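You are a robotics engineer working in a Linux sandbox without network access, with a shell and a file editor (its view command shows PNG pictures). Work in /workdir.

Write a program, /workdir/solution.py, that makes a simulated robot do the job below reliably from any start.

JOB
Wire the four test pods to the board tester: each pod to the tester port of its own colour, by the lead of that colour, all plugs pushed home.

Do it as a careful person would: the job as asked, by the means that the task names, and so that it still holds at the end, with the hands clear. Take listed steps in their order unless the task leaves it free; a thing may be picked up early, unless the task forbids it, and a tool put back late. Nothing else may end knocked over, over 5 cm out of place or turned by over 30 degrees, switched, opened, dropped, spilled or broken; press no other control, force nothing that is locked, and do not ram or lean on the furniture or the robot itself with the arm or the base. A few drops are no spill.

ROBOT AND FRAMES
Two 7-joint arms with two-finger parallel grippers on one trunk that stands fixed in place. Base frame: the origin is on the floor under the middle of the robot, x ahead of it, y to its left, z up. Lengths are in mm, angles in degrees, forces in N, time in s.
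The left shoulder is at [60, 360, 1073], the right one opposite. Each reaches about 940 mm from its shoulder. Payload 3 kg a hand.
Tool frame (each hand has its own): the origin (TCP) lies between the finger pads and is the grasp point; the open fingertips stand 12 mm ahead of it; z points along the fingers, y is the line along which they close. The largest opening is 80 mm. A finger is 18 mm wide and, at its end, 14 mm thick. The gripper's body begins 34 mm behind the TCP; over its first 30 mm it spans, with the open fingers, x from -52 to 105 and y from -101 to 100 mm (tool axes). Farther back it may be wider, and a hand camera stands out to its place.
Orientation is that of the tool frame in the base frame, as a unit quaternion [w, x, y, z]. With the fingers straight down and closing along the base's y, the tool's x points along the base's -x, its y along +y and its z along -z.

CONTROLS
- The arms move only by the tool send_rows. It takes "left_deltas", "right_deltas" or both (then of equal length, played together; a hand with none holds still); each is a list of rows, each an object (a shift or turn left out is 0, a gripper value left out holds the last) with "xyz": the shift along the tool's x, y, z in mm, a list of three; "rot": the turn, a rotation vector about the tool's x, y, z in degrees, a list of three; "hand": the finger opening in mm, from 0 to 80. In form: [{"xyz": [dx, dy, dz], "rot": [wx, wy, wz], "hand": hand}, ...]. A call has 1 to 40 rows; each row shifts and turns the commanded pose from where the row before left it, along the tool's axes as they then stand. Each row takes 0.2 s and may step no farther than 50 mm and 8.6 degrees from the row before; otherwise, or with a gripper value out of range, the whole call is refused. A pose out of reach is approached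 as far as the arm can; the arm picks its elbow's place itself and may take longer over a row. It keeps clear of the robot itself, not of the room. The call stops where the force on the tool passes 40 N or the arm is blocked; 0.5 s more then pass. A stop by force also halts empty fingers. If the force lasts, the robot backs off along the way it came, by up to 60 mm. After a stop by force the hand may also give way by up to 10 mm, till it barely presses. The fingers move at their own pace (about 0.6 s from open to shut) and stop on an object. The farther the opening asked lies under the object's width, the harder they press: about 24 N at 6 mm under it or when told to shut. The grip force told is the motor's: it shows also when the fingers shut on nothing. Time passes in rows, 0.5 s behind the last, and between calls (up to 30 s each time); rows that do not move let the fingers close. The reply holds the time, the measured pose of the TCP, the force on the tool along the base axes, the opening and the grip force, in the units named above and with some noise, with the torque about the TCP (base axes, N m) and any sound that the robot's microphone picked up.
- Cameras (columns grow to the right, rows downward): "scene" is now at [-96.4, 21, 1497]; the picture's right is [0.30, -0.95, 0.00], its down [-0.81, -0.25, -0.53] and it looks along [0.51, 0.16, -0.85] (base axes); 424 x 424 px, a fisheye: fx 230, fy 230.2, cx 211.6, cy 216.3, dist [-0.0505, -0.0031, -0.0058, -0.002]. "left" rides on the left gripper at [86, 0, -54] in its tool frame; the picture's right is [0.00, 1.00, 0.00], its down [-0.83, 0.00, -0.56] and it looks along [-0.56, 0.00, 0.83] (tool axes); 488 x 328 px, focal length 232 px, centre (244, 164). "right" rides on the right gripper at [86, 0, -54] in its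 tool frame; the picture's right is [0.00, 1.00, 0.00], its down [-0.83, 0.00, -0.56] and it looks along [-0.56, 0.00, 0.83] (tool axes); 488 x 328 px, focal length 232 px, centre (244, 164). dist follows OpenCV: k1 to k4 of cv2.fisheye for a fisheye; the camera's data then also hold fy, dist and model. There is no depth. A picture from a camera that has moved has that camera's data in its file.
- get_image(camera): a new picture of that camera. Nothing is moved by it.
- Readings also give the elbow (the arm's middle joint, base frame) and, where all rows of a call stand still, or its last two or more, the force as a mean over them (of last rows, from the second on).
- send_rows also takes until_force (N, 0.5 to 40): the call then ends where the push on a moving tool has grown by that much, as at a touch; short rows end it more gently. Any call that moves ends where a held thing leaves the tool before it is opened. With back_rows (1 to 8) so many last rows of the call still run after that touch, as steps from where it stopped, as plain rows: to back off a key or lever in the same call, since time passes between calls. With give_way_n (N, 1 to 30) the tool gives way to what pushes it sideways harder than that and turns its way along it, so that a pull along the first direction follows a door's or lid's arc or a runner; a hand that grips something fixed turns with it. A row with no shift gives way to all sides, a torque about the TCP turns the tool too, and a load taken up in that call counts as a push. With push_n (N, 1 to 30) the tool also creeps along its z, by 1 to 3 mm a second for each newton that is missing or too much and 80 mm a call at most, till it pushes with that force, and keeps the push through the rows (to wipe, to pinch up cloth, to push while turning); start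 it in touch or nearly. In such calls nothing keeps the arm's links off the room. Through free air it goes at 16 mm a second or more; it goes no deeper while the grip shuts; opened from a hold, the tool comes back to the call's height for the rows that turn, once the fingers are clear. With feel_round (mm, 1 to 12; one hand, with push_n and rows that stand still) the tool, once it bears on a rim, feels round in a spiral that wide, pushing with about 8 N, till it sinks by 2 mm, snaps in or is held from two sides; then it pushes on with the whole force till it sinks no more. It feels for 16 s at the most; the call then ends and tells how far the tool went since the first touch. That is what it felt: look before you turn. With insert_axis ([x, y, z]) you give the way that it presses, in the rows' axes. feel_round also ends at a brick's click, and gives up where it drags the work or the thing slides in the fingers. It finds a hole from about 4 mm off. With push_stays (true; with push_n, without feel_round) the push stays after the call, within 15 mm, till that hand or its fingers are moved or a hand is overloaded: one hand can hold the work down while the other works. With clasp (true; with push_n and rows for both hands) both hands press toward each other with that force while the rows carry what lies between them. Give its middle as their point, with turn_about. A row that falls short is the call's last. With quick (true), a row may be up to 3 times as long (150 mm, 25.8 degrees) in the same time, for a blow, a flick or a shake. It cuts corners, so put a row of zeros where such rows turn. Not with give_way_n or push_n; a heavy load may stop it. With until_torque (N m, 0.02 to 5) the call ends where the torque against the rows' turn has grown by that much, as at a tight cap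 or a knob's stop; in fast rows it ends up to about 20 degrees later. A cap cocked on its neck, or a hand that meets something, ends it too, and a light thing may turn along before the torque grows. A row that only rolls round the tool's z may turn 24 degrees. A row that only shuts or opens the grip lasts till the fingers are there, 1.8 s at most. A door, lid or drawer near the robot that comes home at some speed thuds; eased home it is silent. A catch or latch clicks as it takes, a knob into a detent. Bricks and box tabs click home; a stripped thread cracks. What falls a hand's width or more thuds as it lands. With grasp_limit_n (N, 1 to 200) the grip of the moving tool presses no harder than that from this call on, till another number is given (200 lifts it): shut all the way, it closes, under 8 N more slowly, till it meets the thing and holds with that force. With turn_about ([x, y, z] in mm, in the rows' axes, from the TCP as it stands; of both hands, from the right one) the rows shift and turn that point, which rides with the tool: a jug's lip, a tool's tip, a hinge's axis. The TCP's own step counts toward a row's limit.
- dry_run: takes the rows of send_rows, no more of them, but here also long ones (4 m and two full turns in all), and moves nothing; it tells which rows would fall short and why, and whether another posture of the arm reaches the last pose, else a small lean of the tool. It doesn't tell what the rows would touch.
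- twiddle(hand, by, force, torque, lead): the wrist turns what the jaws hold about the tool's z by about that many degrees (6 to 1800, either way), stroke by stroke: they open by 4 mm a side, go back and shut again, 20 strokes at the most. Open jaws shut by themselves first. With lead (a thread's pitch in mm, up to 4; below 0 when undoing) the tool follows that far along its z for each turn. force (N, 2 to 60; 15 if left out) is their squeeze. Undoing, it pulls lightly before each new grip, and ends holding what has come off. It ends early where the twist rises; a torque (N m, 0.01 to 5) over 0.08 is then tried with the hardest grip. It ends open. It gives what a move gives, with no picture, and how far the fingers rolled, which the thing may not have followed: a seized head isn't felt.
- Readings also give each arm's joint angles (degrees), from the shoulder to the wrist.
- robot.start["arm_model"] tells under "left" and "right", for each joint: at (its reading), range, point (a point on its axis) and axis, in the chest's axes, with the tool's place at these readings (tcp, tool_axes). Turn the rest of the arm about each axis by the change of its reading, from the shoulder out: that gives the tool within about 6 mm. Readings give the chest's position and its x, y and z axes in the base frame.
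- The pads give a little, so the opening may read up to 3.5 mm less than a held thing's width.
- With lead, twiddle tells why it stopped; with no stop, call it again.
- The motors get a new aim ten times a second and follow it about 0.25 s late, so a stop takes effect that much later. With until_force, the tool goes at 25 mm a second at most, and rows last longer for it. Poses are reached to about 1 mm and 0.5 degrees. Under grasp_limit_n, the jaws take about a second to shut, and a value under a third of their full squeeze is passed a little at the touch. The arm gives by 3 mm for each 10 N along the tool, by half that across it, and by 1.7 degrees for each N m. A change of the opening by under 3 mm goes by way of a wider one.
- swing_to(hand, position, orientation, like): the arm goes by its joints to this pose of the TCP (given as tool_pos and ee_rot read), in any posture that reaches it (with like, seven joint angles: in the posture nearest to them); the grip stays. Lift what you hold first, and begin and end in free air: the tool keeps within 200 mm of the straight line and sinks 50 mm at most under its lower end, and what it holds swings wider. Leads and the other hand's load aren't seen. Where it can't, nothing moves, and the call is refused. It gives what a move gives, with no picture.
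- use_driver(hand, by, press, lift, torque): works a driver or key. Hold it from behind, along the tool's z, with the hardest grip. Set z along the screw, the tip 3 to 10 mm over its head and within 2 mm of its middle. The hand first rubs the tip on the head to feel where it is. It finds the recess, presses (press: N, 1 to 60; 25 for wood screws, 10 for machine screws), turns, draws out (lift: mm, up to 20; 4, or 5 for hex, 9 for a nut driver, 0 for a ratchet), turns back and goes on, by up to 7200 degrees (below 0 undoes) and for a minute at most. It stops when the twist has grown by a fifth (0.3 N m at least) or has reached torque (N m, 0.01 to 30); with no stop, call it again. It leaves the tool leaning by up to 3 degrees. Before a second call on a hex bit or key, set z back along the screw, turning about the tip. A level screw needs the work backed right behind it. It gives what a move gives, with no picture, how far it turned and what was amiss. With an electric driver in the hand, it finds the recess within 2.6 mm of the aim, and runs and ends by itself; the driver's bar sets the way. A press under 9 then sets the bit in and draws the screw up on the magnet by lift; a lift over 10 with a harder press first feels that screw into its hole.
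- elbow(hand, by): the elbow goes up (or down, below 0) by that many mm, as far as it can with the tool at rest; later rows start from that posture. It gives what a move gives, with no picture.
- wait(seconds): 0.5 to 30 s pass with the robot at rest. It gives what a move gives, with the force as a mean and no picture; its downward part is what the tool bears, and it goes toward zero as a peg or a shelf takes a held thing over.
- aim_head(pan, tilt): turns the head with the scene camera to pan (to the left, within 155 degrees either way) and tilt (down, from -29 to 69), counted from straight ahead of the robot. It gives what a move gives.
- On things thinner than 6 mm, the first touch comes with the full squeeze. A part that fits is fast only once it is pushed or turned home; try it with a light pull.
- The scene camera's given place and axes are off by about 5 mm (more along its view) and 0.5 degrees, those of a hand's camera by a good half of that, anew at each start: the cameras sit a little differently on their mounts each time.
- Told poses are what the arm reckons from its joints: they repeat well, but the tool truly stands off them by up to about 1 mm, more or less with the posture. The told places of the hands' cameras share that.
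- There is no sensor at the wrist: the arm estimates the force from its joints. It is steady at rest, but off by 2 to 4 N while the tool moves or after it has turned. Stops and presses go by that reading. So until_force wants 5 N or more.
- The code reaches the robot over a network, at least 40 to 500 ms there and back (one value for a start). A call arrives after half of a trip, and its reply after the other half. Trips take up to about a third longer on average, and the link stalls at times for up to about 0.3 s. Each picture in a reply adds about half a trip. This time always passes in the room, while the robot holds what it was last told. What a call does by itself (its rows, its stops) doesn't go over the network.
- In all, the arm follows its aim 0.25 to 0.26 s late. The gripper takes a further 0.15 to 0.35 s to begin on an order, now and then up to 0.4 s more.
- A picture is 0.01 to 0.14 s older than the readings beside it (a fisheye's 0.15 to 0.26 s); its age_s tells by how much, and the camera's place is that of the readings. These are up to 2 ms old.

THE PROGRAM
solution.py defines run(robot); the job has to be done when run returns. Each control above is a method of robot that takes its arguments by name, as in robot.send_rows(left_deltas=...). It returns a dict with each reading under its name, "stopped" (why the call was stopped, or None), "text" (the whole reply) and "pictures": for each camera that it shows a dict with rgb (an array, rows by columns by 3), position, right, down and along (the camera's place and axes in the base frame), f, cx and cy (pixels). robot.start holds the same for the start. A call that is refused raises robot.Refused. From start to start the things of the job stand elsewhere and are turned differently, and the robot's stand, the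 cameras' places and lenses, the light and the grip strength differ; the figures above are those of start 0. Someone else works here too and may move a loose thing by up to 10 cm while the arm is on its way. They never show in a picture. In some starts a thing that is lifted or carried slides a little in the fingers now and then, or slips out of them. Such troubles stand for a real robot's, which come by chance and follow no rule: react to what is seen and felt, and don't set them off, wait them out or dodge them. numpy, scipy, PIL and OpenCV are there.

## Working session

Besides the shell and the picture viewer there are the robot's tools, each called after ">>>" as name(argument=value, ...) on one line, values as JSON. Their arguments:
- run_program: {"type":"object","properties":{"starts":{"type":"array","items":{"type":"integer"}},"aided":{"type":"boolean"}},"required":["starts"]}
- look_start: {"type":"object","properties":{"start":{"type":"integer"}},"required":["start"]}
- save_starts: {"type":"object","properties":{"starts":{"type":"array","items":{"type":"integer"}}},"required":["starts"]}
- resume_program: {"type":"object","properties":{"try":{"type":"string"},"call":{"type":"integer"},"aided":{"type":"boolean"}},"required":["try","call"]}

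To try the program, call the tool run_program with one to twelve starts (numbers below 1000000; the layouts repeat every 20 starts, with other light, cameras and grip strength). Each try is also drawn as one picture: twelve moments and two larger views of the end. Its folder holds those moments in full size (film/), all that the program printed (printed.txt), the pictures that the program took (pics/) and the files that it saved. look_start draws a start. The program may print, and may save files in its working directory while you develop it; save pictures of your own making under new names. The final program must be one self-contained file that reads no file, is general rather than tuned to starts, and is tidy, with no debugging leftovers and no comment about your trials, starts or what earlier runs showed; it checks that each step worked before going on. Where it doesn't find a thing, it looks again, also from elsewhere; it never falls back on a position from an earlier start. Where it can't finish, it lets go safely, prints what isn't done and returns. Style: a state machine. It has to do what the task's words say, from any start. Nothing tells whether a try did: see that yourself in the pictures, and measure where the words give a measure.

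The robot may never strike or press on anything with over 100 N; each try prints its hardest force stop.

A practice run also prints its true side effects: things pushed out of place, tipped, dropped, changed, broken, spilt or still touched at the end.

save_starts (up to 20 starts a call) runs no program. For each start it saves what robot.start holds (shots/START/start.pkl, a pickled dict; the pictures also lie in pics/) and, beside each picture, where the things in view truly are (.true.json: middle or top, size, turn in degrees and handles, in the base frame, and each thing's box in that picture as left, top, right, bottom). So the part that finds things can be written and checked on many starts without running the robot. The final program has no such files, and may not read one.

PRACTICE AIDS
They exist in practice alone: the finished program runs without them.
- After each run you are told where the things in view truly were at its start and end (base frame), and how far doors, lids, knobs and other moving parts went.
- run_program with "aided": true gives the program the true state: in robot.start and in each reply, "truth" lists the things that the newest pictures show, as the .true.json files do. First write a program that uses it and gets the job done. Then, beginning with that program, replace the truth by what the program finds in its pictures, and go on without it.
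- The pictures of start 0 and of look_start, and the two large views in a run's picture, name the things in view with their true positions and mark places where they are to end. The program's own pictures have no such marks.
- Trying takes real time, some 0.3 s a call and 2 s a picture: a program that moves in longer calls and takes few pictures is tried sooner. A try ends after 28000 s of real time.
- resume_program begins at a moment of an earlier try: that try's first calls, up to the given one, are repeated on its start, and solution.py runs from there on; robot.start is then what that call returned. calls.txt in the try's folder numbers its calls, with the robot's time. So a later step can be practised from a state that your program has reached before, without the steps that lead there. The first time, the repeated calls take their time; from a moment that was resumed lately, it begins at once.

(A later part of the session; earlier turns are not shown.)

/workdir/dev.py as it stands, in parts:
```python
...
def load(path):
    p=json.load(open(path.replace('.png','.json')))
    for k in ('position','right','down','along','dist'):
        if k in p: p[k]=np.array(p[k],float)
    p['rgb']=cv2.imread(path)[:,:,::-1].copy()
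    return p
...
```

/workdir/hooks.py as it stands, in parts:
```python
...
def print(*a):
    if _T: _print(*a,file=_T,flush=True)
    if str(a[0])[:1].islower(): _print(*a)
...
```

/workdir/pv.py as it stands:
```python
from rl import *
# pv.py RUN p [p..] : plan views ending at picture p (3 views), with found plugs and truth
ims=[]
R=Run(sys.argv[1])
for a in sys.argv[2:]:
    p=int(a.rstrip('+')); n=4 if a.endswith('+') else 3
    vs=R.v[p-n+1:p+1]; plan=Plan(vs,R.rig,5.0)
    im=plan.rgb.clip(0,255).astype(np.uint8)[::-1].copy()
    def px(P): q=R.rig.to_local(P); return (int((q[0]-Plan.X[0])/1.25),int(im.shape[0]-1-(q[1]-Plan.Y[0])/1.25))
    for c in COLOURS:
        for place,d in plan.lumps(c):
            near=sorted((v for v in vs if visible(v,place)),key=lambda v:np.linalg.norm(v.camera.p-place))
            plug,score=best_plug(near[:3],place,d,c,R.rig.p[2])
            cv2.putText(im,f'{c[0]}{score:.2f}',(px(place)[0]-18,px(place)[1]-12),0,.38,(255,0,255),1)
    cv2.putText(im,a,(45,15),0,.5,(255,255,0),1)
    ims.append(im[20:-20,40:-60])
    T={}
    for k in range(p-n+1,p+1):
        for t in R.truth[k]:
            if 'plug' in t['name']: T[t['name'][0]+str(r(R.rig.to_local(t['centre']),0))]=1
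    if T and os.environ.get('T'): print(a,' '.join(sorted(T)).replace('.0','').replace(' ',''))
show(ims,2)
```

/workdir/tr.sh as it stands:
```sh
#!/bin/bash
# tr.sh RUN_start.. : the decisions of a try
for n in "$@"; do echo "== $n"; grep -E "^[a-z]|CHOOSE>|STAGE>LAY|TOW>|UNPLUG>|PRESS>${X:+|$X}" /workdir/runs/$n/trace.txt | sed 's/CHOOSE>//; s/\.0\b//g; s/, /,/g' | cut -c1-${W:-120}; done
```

>>> run_program(starts=[230,220,203,205,214,215,216,218])

```text
start 230: the program ran to its end; ended at 833 s after 469 calls; force stops 0; side effects: none; picture: runs/047_start230/film.png
truly, at the start (base frame, mm): white lead middle [458.0, -70.0, 763.0]; white plug middle [341.0, 54.0, 765.0], turned -137.0 degrees; white plug middle [575.0, -194.0, 765.0], turned -137.0 degrees; red lead middle [512.0, -65.0, 763.0]; red plug middle [396.0, 60.0, 765.0], turned -137.0 degrees; red plug middle [627.0, -191.0, 765.0], turned -137.0 degrees; yellow lead middle [595.0, -63.0, 763.0]; yellow plug middle [510.0, 85.0, 765.0], turned -155.0 degrees; yellow plug middle [696.0, -199.0, 765.0], turned -142.0 degrees; blue lead middle [486.0, 44.0, 763.0]; blue plug middle [611.0, -70.0, 766.0], turned -130.0 degrees; hand brush middle [686.0, 234.0, 799.0], turned 143.0 degrees
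truly, at the end (base frame, mm): white lead middle [680.0, 1.0, 878.0]; white plug middle [605.0, 52.0, 802.0], turned -45.0 degrees; white plug middle [722.0, -77.0, 797.0], turned 135.0 degrees; red lead middle [525.0, 153.0, 877.0]; red plug middle [453.0, 192.0, 797.0], turned -45.0 degrees; red plug middle [583.0, 75.0, 802.0], turned 135.0 degrees; yellow lead middle [548.0, 99.0, 811.0]; yellow plug middle [494.0, 151.0, 797.0], turned -44.0 degrees; yellow plug middle [628.0, 30.0, 803.0], turned 136.0 degrees; blue lead middle [641.0, 52.0, 871.0]; blue plug middle [560.0, 98.0, 803.0], turned -46.0 degrees; blue plug middle [681.0, -36.0, 797.0], turned 136.0 degrees; hand brush middle [686.0, 234.0, 799.0], turned 143.0 degrees
insert: the white plug has not snapped in
insert: the white plug has not snapped in

start 220: the program ran to its end; ended at 568 s after 321 calls; force stops 0; side effects: none; picture: runs/047_start220/film.png
truly, at the start (base frame, mm): white lead middle [390.0, 85.0, 763.0]; white plug middle [508.0, -38.0, 765.0], turned -136.0 degrees; red lead middle [434.0, 125.0, 763.0]; red plug middle [326.0, 257.0, 765.0], turned -141.0 degrees; red plug middle [541.0, -8.0, 765.0], turned -141.0 degrees; yellow lead middle [573.0, 58.0, 763.0]; yellow plug middle [445.0, 171.0, 766.0], turned -132.0 degrees; yellow plug middle [701.0, -55.0, 765.0], turned -132.0 degrees; blue lead middle [482.0, 147.0, 763.0]; blue plug middle [368.0, 274.0, 765.0], turned -138.0 degrees; blue plug middle [592.0, 17.0, 765.0], turned -143.0 degrees; hand brush middle [650.0, 340.0, 799.0], turned 143.0 degrees
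truly, at the end (base frame, mm): white lead middle [642.0, 106.0, 880.0]; white plug middle [570.0, 158.0, 803.0], turned -46.0 degrees; white plug middle [686.0, 29.0, 796.0], turned 135.0 degrees; red lead middle [490.0, 261.0, 876.0]; red plug middle [417.0, 297.0, 797.0], turned -45.0 degrees; red plug middle [547.0, 181.0, 803.0], turned 134.0 degrees; yellow lead middle [538.0, 221.0, 871.0]; yellow plug middle [459.0, 257.0, 796.0], turned -45.0 degrees; yellow plug middle [593.0, 135.0, 803.0], turned 136.0 degrees; blue lead middle [607.0, 150.0, 870.0]; blue plug middle [524.0, 203.0, 803.0], turned -46.0 degrees; blue plug middle [645.0, 70.0, 797.0], turned 136.0 degrees; hand brush middle [650.0, 340.0, 799.0], turned 143.0 degrees

start 203: the program ran to its end; ended at 579 s after 311 calls; force stops 0; side effects: none; picture: runs/047_start203/film.png
truly, at the start (base frame, mm): white lead middle [507.0, -40.0, 763.0]; white plug middle [629.0, -160.0, 765.0], turned -138.0 degrees; red lead middle [577.0, -68.0, 763.0]; red plug middle [461.0, 58.0, 765.0], turned -139.0 degrees; red plug middle [687.0, -197.0, 765.0], turned -148.0 degrees; yellow lead middle [610.0, -32.0, 763.0]; yellow plug middle [484.0, 79.0, 766.0], turned -121.0 degrees; yellow plug middle [722.0, -159.0, 765.0], turned -141.0 degrees; blue lead middle [529.0, 70.0, 763.0]; blue plug middle [663.0, -34.0, 766.0], turned -127.0 degrees; hand brush middle [721.0, 269.0, 799.0], turned 143.0 degrees
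truly, at the end (base frame, mm): white lead middle [718.0, 13.0, 848.0]; white plug middle [640.0, 88.0, 803.0], turned -45.0 degrees; white plug middle [757.0, -42.0, 796.0], turned 136.0 degrees; red lead middle [552.0, 188.0, 878.0]; red plug middle [488.0, 227.0, 796.0], turned -45.0 degrees; red plug middle [618.0, 111.0, 803.0], turned 134.0 degrees; yellow lead middle [608.0, 145.0, 875.0]; yellow plug middle [530.0, 186.0, 797.0], turned -45.0 degrees; yellow plug middle [664.0, 64.0, 803.0], turned 137.0 degrees; blue lead middle [659.0, 88.0, 862.0]; blue plug middle [595.0, 133.0, 803.0], turned -46.0 degrees; blue plug middle [716.0, -1.0, 797.0], turned 136.0 degrees; hand brush middle [721.0, 269.0, 799.0], turned 143.0 degrees

start 205: the program ran to its end; ended at 1057 s after 712 calls; force stops 0; side effects: test lead red a on the floor; test lead red b on the floor; picture: runs/047_start205/film.png
truly, at the start (base frame, mm): white lead middle [572.0, -37.0, 763.0]; white plug middle [447.0, 79.0, 765.0], turned -133.0 degrees; white plug middle [697.0, -154.0, 765.0], turned -133.0 degrees; red lead middle [630.0, -19.0, 763.0]; red plug middle [511.0, 103.0, 765.0], turned -136.0 degrees; red plug middle [749.0, -141.0, 765.0], turned -136.0 degrees; yellow lead middle [702.0, -21.0, 763.0]; yellow plug middle [582.0, 99.0, 766.0], turned -133.0 degrees; yellow plug middle [818.0, -145.0, 765.0], turned -136.0 degrees; blue lead middle [626.0, 70.0, 763.0]; blue plug middle [508.0, 192.0, 765.0], turned -136.0 degrees; blue plug middle [743.0, -54.0, 766.0], turned -139.0 degrees; hand brush middle [792.0, 269.0, 799.0], turned 143.0 degrees
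truly, at the end (base frame, mm): white lead middle [766.0, 36.0, 845.0]; white plug middle [712.0, 88.0, 803.0], turned -45.0 degrees; white plug middle [828.0, -42.0, 797.0], turned 136.0 degrees; red lead middle [522.0, -346.0, 5.0]; red plug middle [656.0, -348.0, 5.0], turned -132.0 degrees; red plug middle [462.0, -474.0, 7.0], turned 10.0 degrees; yellow lead middle [674.0, 133.0, 876.0]; yellow plug middle [733.0, 64.0, 803.0], turned -44.0 degrees; yellow plug middle [600.0, 186.0, 797.0], turned 135.0 degrees; blue lead middle [735.0, 77.0, 878.0]; blue plug middle [665.0, 133.0, 803.0], turned -45.0 degrees; blue plug middle [787.0, -1.0, 797.0], turned 135.0 degrees; hand brush middle [792.0, 269.0, 799.0], turned 143.0 degrees
a yellow plug has come out
a red plug has come out
unplug: there is no red plug in its socket
choose: no red plug can be had just now
choose: no red plug can be had just now
choose: no red plug can be had just now
a white plug has come out
not done: the red pod has no plug
not done: the red port of the tester has no plug

start 214: the program ran to its end; ended at 592 s after 299 calls; force stops 0; side effects: none; picture: runs/047_start214/film.png
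truly, at the start (base frame, mm): white lead middle [568.0, -114.0, 763.0]; white plug middle [424.0, -29.0, 766.0], turned -111.0 degrees; white plug middle [699.0, -223.0, 765.0], turned -131.0 degrees; red lead middle [448.0, -3.0, 763.0]; red plug middle [331.0, 120.0, 765.0], turned -135.0 degrees; red plug middle [563.0, -128.0, 765.0], turned -137.0 degrees; yellow lead middle [506.0, -3.0, 763.0]; yellow plug middle [624.0, -126.0, 765.0], turned -136.0 degrees; blue lead middle [570.0, -8.0, 763.0]; blue plug middle [447.0, 111.0, 765.0], turned -134.0 degrees; blue plug middle [692.0, -126.0, 765.0], turned -134.0 degrees; hand brush middle [686.0, 234.0, 799.0], turned 143.0 degrees; reject bin middle [919.0, 396.0, 800.0], turned 132.0 degrees
truly, at the end (base frame, mm): white lead middle [679.0, -1.0, 880.0]; white plug middle [605.0, 52.0, 802.0], turned -45.0 degrees; white plug middle [722.0, -77.0, 797.0], turned 135.0 degrees; red lead middle [517.0, 150.0, 878.0]; red plug middle [452.0, 191.0, 797.0], turned -45.0 degrees; red plug middle [582.0, 74.0, 803.0], turned 135.0 degrees; yellow lead middle [565.0, 113.0, 872.0]; yellow plug middle [494.0, 151.0, 797.0], turned -45.0 degrees; yellow plug middle [628.0, 29.0, 803.0], turned 137.0 degrees; blue lead middle [641.0, 43.0, 874.0]; blue plug middle [560.0, 98.0, 802.0], turned -46.0 degrees; blue plug middle [681.0, -37.0, 797.0], turned 135.0 degrees; hand brush middle [686.0, 234.0, 799.0], turned 143.0 degrees

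start 215: the program ran to its end; ended at 509 s after 344 calls; force stops 0; side effects: none; picture: runs/047_start215/film.png
truly, at the start (base frame, mm): white lead middle [563.0, 14.0, 763.0]; white plug middle [688.0, -103.0, 765.0], turned -130.0 degrees; red lead middle [499.0, 62.0, 763.0]; red plug middle [636.0, -39.0, 766.0], turned -128.0 degrees; yellow lead middle [566.0, 99.0, 763.0]; yellow plug middle [684.0, -24.0, 765.0], turned -136.0 degrees; blue lead middle [627.0, 97.0, 763.0]; blue plug middle [505.0, 217.0, 765.0], turned -134.0 degrees; blue plug middle [748.0, -22.0, 765.0], turned -134.0 degrees; hand brush middle [721.0, 340.0, 799.0], turned 143.0 degrees
truly, at the end (base frame, mm): white lead middle [720.0, 114.0, 872.0]; white plug middle [640.0, 158.0, 803.0], turned -45.0 degrees; white plug middle [757.0, 29.0, 797.0], turned 135.0 degrees; red lead middle [558.0, 262.0, 874.0]; red plug middle [488.0, 298.0, 797.0], turned -46.0 degrees; red plug middle [618.0, 181.0, 803.0], turned 135.0 degrees; yellow lead middle [608.0, 219.0, 873.0]; yellow plug middle [529.0, 256.0, 797.0], turned -45.0 degrees; yellow plug middle [663.0, 136.0, 802.0], turned 135.0 degrees; blue lead middle [668.0, 164.0, 868.0]; blue plug middle [595.0, 204.0, 803.0], turned -46.0 degrees; blue plug middle [717.0, 70.0, 797.0], turned 135.0 degrees; hand brush middle [721.0, 340.0, 799.0], turned 143.0 degrees
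carry: a move ended early: stopped in row 8 (right hand): the held thing left the tool; the commanded pose is now the measured one

start 216: the program ran to its end; ended at 686 s after 351 calls; force stops 0; side effects: none; picture: runs/047_start216/film.png
truly, at the start (base frame, mm): white lead middle [531.0, -96.0, 763.0]; white plug middle [399.0, 11.0, 765.0], turned -133.0 degrees; white plug middle [662.0, -205.0, 765.0], turned -129.0 degrees; red lead middle [477.0, -40.0, 764.0]; red plug middle [368.0, 90.0, 765.0], turned -133.0 degrees; red plug middle [580.0, -175.0, 765.0], turned -141.0 degrees; yellow lead middle [531.0, -11.0, 763.0]; yellow plug middle [410.0, 110.0, 765.0], turned -135.0 degrees; yellow plug middle [652.0, -131.0, 765.0], turned -135.0 degrees; blue lead middle [541.0, 26.0, 763.0]; blue plug middle [421.0, 147.0, 765.0], turned -135.0 degrees; blue plug middle [662.0, -94.0, 765.0], turned -135.0 degrees; hand brush middle [686.0, 234.0, 799.0], turned 143.0 degrees
truly, at the end (base frame, mm): white lead middle [670.0, 6.0, 857.0]; white plug middle [605.0, 52.0, 803.0], turned -45.0 degrees; white plug middle [722.0, -77.0, 797.0], turned 135.0 degrees; red lead middle [520.0, 148.0, 880.0]; red plug middle [453.0, 191.0, 797.0], turned -45.0 degrees; red plug middle [583.0, 75.0, 802.0], turned 135.0 degrees; yellow lead middle [566.0, 110.0, 875.0]; yellow plug middle [494.0, 150.0, 797.0], turned -45.0 degrees; yellow plug middle [628.0, 30.0, 802.0], turned 136.0 degrees; blue lead middle [628.0, 56.0, 870.0]; blue plug middle [560.0, 97.0, 803.0], turned -46.0 degrees; blue plug middle [681.0, -36.0, 797.0], turned 135.0 degrees; hand brush middle [686.0, 234.0, 799.0], turned 143.0 degrees

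start 218: the program ran to its end; ended at 591 s after 316 calls; force stops 0; side effects: none; picture: runs/047_start218/film.png
truly, at the start (base frame, mm): white lead middle [524.0, 15.0, 763.0]; white plug middle [647.0, -103.0, 765.0], turned -134.0 degrees; red lead middle [524.0, 79.0, 763.0]; red plug middle [646.0, -39.0, 765.0], turned -134.0 degrees; yellow lead middle [566.0, 95.0, 763.0]; yellow plug middle [687.0, -25.0, 765.0], turned -135.0 degrees; blue lead middle [554.0, 168.0, 763.0]; blue plug middle [676.0, 49.0, 765.0], turned -135.0 degrees; hand brush middle [721.0, 340.0, 799.0], turned 143.0 degrees
truly, at the end (base frame, mm): white lead middle [718.0, 110.0, 877.0]; white plug middle [641.0, 158.0, 803.0], turned -45.0 degrees; white plug middle [757.0, 29.0, 796.0], turned 135.0 degrees; red lead middle [557.0, 258.0, 878.0]; red plug middle [488.0, 298.0, 797.0], turned -45.0 degrees; red plug middle [618.0, 181.0, 802.0], turned 135.0 degrees; yellow lead middle [609.0, 221.0, 872.0]; yellow plug middle [530.0, 257.0, 796.0], turned -45.0 degrees; yellow plug middle [663.0, 136.0, 802.0], turned 135.0 degrees; blue lead middle [675.0, 156.0, 873.0]; blue plug middle [595.0, 204.0, 803.0], turned -46.0 degrees; blue plug middle [716.0, 70.0, 797.0], turned 135.0 degrees; hand brush middle [721.0, 340.0, 799.0], turned 143.0 degrees
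```

```bash
cd /workdir && cp -r src bak/src_047 2>/dev/null; X="seat |PRESS>|UNPLUG|RECOVER" W=125 ./tr.sh 047_start205 | awk '/seat/{ if ($4+0<0.3) print; next} {print}' | head -70
```

```text
== 047_start205
GRIP #27 p12 t40 blue None [138.7,-69,5.8] [86,-4,-1] (30,0) acrossprep
GRIP #44 p16 t68 yellow None [-84.1,-74,5.2] [-88,-1,-1] (30,0) prep
GRIP #61 p20 t95 yellow 5 [193.5,-78.5,5.1] [88,-1,1] (30,0) 
GRIP #90 p27 t142 yellow 1 [-162.1,-71.7,4.7] [-54,-0,-2] (30,0) 
GRIP #119 p34 t187 blue None [106.8,-103.9,5.5] [101,-4,2] (30,0) prep
GRIP #136 p38 t214 blue 2 [-187.9,-61.4,4.9] [-95,-1,-1] (0,0) 
GRIP #153 p42 t240 blue 2 [-185.3,-135.1,4.8] [-94,-1,-3] (50,0) 
GRIP #176 p49 t280 blue 6 [147.9,-72.8,5] [53,0,-2] (15,0) 
GRIP #193 p53 t302 blue 6 [105.4,-152.8,4.9] [27,-1,-2] (30,0) 
GRIP #222 p60 t346 red None [-136.8,-121.4,5.4] [-91,-1,-1] (30,0) prep
GRIP #239 p64 t370 red 3 [156.7,-125,5] [87,-2,1] (30,0) 
GRIP #268 p71 t414 red 0 [-195,-133.4,5.1] [-36,-1,-2] (30,0) 
GRIP #297 p78 t457 white 4 [-164.6,-183.6,5.1] [-88,-0,2] (50,0) 
GRIP #320 p85 t494 white 7 [177.4,-165.9,4.9] [28,-1,3] (30,0) 
CHECK #342 p89 t530 
   seat red -190 score 0.52 up -0.5 off [0.3,-0] tilt [-1.3,-2.8] []
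   seat yellow -132 score 0.49 up -0.4 off [0.2,-0.4] tilt [-1.1,-2.7] []
   seat blue -48 score 0.53 up -0.2 off [-0.8,-0.2] tilt [2.1,1.7] []
   seat red -16 score 0.51 up 0.3 off [-1.3,-0] tilt [4.3,1.7] []
   seat white 16 score 0.56 up -0.4 off [0.1,-0.1] tilt [-0.4,0.2] []
   seat yellow 48 score 0.5 up 0.5 off [1.7,-0.4] tilt [-5,0.9] []
   seat blue 132 score 0.55 up -0.2 off [0.4,-0.6] tilt [0.5,-2.2] []
   seat white 190 score 0.6 up -0.1 off [0.3,-0.3] tilt [0.4,-0.5] []
PRESS>PRESS #362 p94 t554 
a yellow plug has come out
PRESS>CHOOSE #371 p94 t567 
UNPLUG #385 p101 t582 
UNPLUG>TOW #391 p101 t595 
TOW>STAGE #393 p101 t599 
GRIP #413 p108 t625 yellow None [-164.5,-177.2,7] [-24,-6,-0] (30,0) towprep
TOW>STAGE #420 p109 t638 
GRIP #432 p112 t656 yellow None [-70.8,-85.2,5.1] [-135,-1,1] (30,0) prep
GRIP #449 p116 t682 yellow 5 [203.9,-165.6,5.1] [86,-0,-0] (50,0) 
GRIP #472 p123 t721 yellow 1 [-126.4,-117.4,4.6] [-75,0,-3] (30,0) 
CHECK #494 p127 t758 
   seat red -190 score 0.03 up 0.4 off [0.2,-0.8] tilt [-1.9,-0.2] []
a red plug has come out
UNPLUG #520 p139 t785 
unplug: there is no red plug in its socket
UNPLUG>RECOVER #523 p139 t794 
RECOVER>CHOOSE #527 p139 t800 
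choose: no red plug can be had just now
RECOVER #541 p146 t815 
RECOVER>CHOOSE #543 p146 t819 
choose: no red plug can be had just now
RECOVER #557 p153 t833 
RECOVER>CHOOSE #559 p153 t837 
choose: no red plug can be had just now
RECOVER #573 p160 t851 
RECOVER>CHOOSE #575 p160 t855 
CHECK #575 p160 t855 
   seat yellow -132 score 0.53 up -0.3 off [0.3,-0.2] tilt [-0.8,-2.7] []
   seat blue -48 score 0.52 up -0.2 off [-0.6,0.2] tilt [1.2,-0.3] []
   seat white 16 score 0.23 up 0.4 off [-1.1,-1] tilt [3.4,7.3] []
   seat yellow 48 score 0.54 up -0.7 off [-0.3,0.1] tilt [-0.6,-1.3] []
   seat blue 132 score 0.56 up -0.4 off [0.4,-0.8] tilt [0,-0.8] []
   seat white 190 score 0.65 up -0.2 off [0.2,-0.5] tilt [0.3,0.2] []
a white plug has come out
PRESS>CHOOSE #596 p165 t881 
UNPLUG #610 p172 t896 
UNPLUG>TOW #616 p172 t910 
TOW>STAGE #618 p172 t914 
GRIP #630 p175 t932 white None [113.4,-126,7.5] [-146,7,-0] (30,0) prep
GRIP #647 p179 t959 white 7 [303.2,-196.6,5.5] [98,-6,-1] (30,0) 
GRIP #676 p186 t1003 white 4 [43.8,-168.2,5.7] [30,-0,3] (30,0) 
CHECK #698 p190 t1041 
   seat yellow -132 score 0.52 up -0.2 off [0.2,-0.2] tilt [-1.1,-3] []
   seat blue -48 score 0.52 up -0.2 off [-0.7,0.4] tilt [1.7,0.5] []
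   seat white 16 score 0.62 up -0.6 off [0.1,-0.9] tilt [-0,0.6] []
```

```bash
cd /workdir && grep -hE -B1 -A3 "has come out" runs/047_start205/trace.txt | grep -E "#.*until|come out" | cut -c1-140; echo ALL PRESSES; for f in runs/04[5-7]*/trace.txt; do awk -v n=$(basename $(dirname $f)) '/CHECK>PRESS/{f=1} /^PRESS>(CHOOSE|RECOVER)/{f=0} f&&/until_force/{print n,$4,$5,$6,$12,$13,$14,$16,$NF}' $f; done | sed 's/_start//; s/\.0\b//g' | awk '{print $1,$2,$3,$4,"w",$8}' | tr -d '[],' | paste - - - | cut -c1-150; python3 - <<'E'
import pickle,numpy as np
st,log=pickle.load(open('/workdir/runs/047_start205/log.pkl','rb'))
for i in range(353,372):
    n,k,o,p=log[i-1]
    print(i,n,o.get('right_tool_pos'),o.get('right_ee_rot'),o.get('right_contact_force'),o.get('right_width'),o.get('heard',''),str(o.get('stopped'))[:60],[x[:50] for x in o if 'short' in x])
E
```

```text
   #368 ['until_force'] at [48.9, 7.2, 69.8] off [1.1, 4.6, 12.5] F [-1.0, 0.0, 16.0] w 8.6  
a yellow plug has come out
   #387 ['until_force'] at [-131.0, -10.4, 41.6] off [1.3, 1.9, -1.1] F [-1.0, -1.0, 3.0] w 18.6  
a red plug has come out
   #522 ['until_force'] at [-14.7, -2.3, 49.6] off [0.3, -0.8, 2.2] F [0.0, -3.0, 6.0] w 18.6  
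   #593 ['until_force'] at [15.9, 5.3, 57.1] off [-0.2, -0.6, 0.4] F [-1.0, -2.0, 0.0] w 9.0  
a white plug has come out
   #612 ['until_force'] at [189.8, -10.8, 41.2] off [-0.6, -1.2, -0.2] F [-0.0, -0.0, -0.0] w 19.0  
ALL PRESSES
045120 -15.6 6.9 70.4 w 8.3	045120 48.1 6.6 70.3 w 8.5	045121 -15.9 6.5 70.1 w 9.2
045122 -189.9 -2.5 65.6 w 9.6	045122 48.7 5.9 71.6 w 9	045122 -131.7 -2.9 66 w 8.4
045122 -47.4 5.7 71.7 w 8.7	045122 -15.4 5.6 71.8 w 9.6	045122 16.8 4.7 71.9 w 9
045122 132.2 -3.7 66 w 8.1	045122 190.5 -4.4 66.1 w 8.4	045122 132.9 -4.3 66.1 w 9.3
045122 190.9 -4.1 66 w 9	045122 -189.1 -3.3 66.2 w 9.6	045122 191.1 -3.7 65.9 w 9.3
045122 -189.1 -4 66.2 w 8.4	045124 -15.3 6.3 71.2 w 7.9	045124 48.7 5.4 71.3 w 8.2
045124 -47 5.6 71.1 w 8.2	045124 132.6 -3.6 65 w 8.4	045126 48.2 6.1 70.4 w 9.3
045137 -14.7 5.8 70.7 w 9.1	045137 48.1 5.8 71 w 8.4	045139 -16.8 6 70 w 7.7
045139 46.7 6 69.8 w 7.7	046200 -47.9 6.4 70.2 w 8.4	046200 -15.8 7.6 73.5 w 9.2
046200 48.1 6.5 70.2 w 8.5	046200 -47.5 6.3 70.1 w 8.5	046200 -15.9 7.3 70 w 9.2
046207 -15.9 5.7 70.5 w 8.2	046207 47.8 6.3 70 w 8.5	046208 -15.2 6.9 70.2 w 9.2
046208 48.6 7.1 70.5 w 8.9	046208 -47.3 5.9 70.4 w 8.5	046209 -48.4 6 70.2 w 8.7
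046209 15.2 6.2 70.6 w 9	046210 48.1 6.3 70.9 w 9.2	046211 -15.6 7.3 70.4 w 9.4
046211 47.6 7.8 70.5 w 9.1	046212 -16.3 6.6 70.4 w 7.7	046212 47.3 7.8 70.4 w 7.7
046213 -16.2 5.9 70.6 w 8.5	046213 47.6 6.2 70.4 w 9.2	047205 -15.6 6.9 70.2 w 9.4
047205 48.9 7.2 69.8 w 8.6	047205 15.9 5.3 57.1 w 9	047214 -48.2 5.7 70.9 w 8.4
047214 15.8 5.7 70.9 w 9	047215 -16.7 6.6 70.6 w 8.1	047215 47.4 7.8 70.7 w 8.3
047216 -15.7 7.2 70.6 w 8.9	047216 48 7.6 70.7 w 7.9	047218 -15.1 6.8 70.3 w 8
047218 48.8 7.7 70.1 w 8	047230 47.9 6.7 70.4 w 9.4	047230 -16.5 9 70.6 w 8.6
353 send_rows [529.1, 167.9, 856.5] [0.202, -0.374, 0.901, 0.085] [1.8, 0.8, 0.9] 79.5  None []
354 get_image None None None None  None []
355 send_rows [653.2, 76.2, 844.9] [0.284, -0.366, 0.878, 0.118] [2.1, -0.5, 1.1] 21.8  None []
356 dry_run None None None None  None []
357 send_rows [685.4, 111.0, 834.8] [0.391, -0.349, 0.836, 0.161] [1.1, -0.4, 0.9] 21.8  None []
358 send_rows [685.9, 109.0, 834.9] [0.391, -0.349, 0.836, 0.161] [0.6, 0.3, 0.4] 21.8  None []
359 send_rows [685.9, 109.1, 835.0] [0.391, -0.349, 0.836, 0.161] [0.6, -0.4, 0.0] 9.4  None []
360 send_rows [687.0, 109.3, 830.2] [0.398, -0.348, 0.833, 0.164] [0.2, -0.3, 1.4] 9.4  stopped in row 6 (right hand): the force on the tool changed []
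361 send_rows [687.9, 109.2, 834.9] [0.398, -0.348, 0.833, 0.164] [0.6, 0.7, -0.8] 14.4  None []
362 send_rows [655.0, 76.5, 844.8] [0.295, -0.364, 0.875, 0.121] [0.5, 1.9, 0.6] 14.4  None []
363 send_rows [700.2, 31.5, 845.4] [0.292, -0.365, 0.876, 0.12] [1.8, 2.1, 1.9] 22.4  None []
364 dry_run None None None None  None []
365 send_rows [735.8, 62.6, 835.3] [0.397, -0.348, 0.833, 0.164] [0.0, 1.1, 1.2] 22.4  None []
366 send_rows [733.0, 65.1, 835.4] [0.397, -0.348, 0.833, 0.164] [-1.0, 1.2, 1.8] 22.4  None []
367 send_rows [733.1, 65.1, 835.3] [0.397, -0.348, 0.833, 0.164] [0.1, 0.3, 1.5] 8.6  None []
368 send_rows [732.9, 63.9, 829.8] [0.406, -0.347, 0.829, 0.165] [-0.2, 0.6, 16.1] 8.6  None []
369 send_rows [733.4, 64.1, 835.1] [0.398, -0.347, 0.833, 0.165] [1.4, 1.1, -0.4] 13.6  None []
370 send_rows [699.7, 32.0, 845.3] [0.293, -0.364, 0.876, 0.12] [0.9, 0.8, 0.2] 13.6  None []
371 send_rows [699.5, 30.9, 899.2] [0.293, -0.364, 0.876, 0.12] [1.6, 0.7, -1.7] 13.6  None []
```

```bash
cd /workdir && python3 pv.py 047_start205 101+ 108+ 112 116 123 139+ 2>&1 | tail -3
```

```text
(no output)
```

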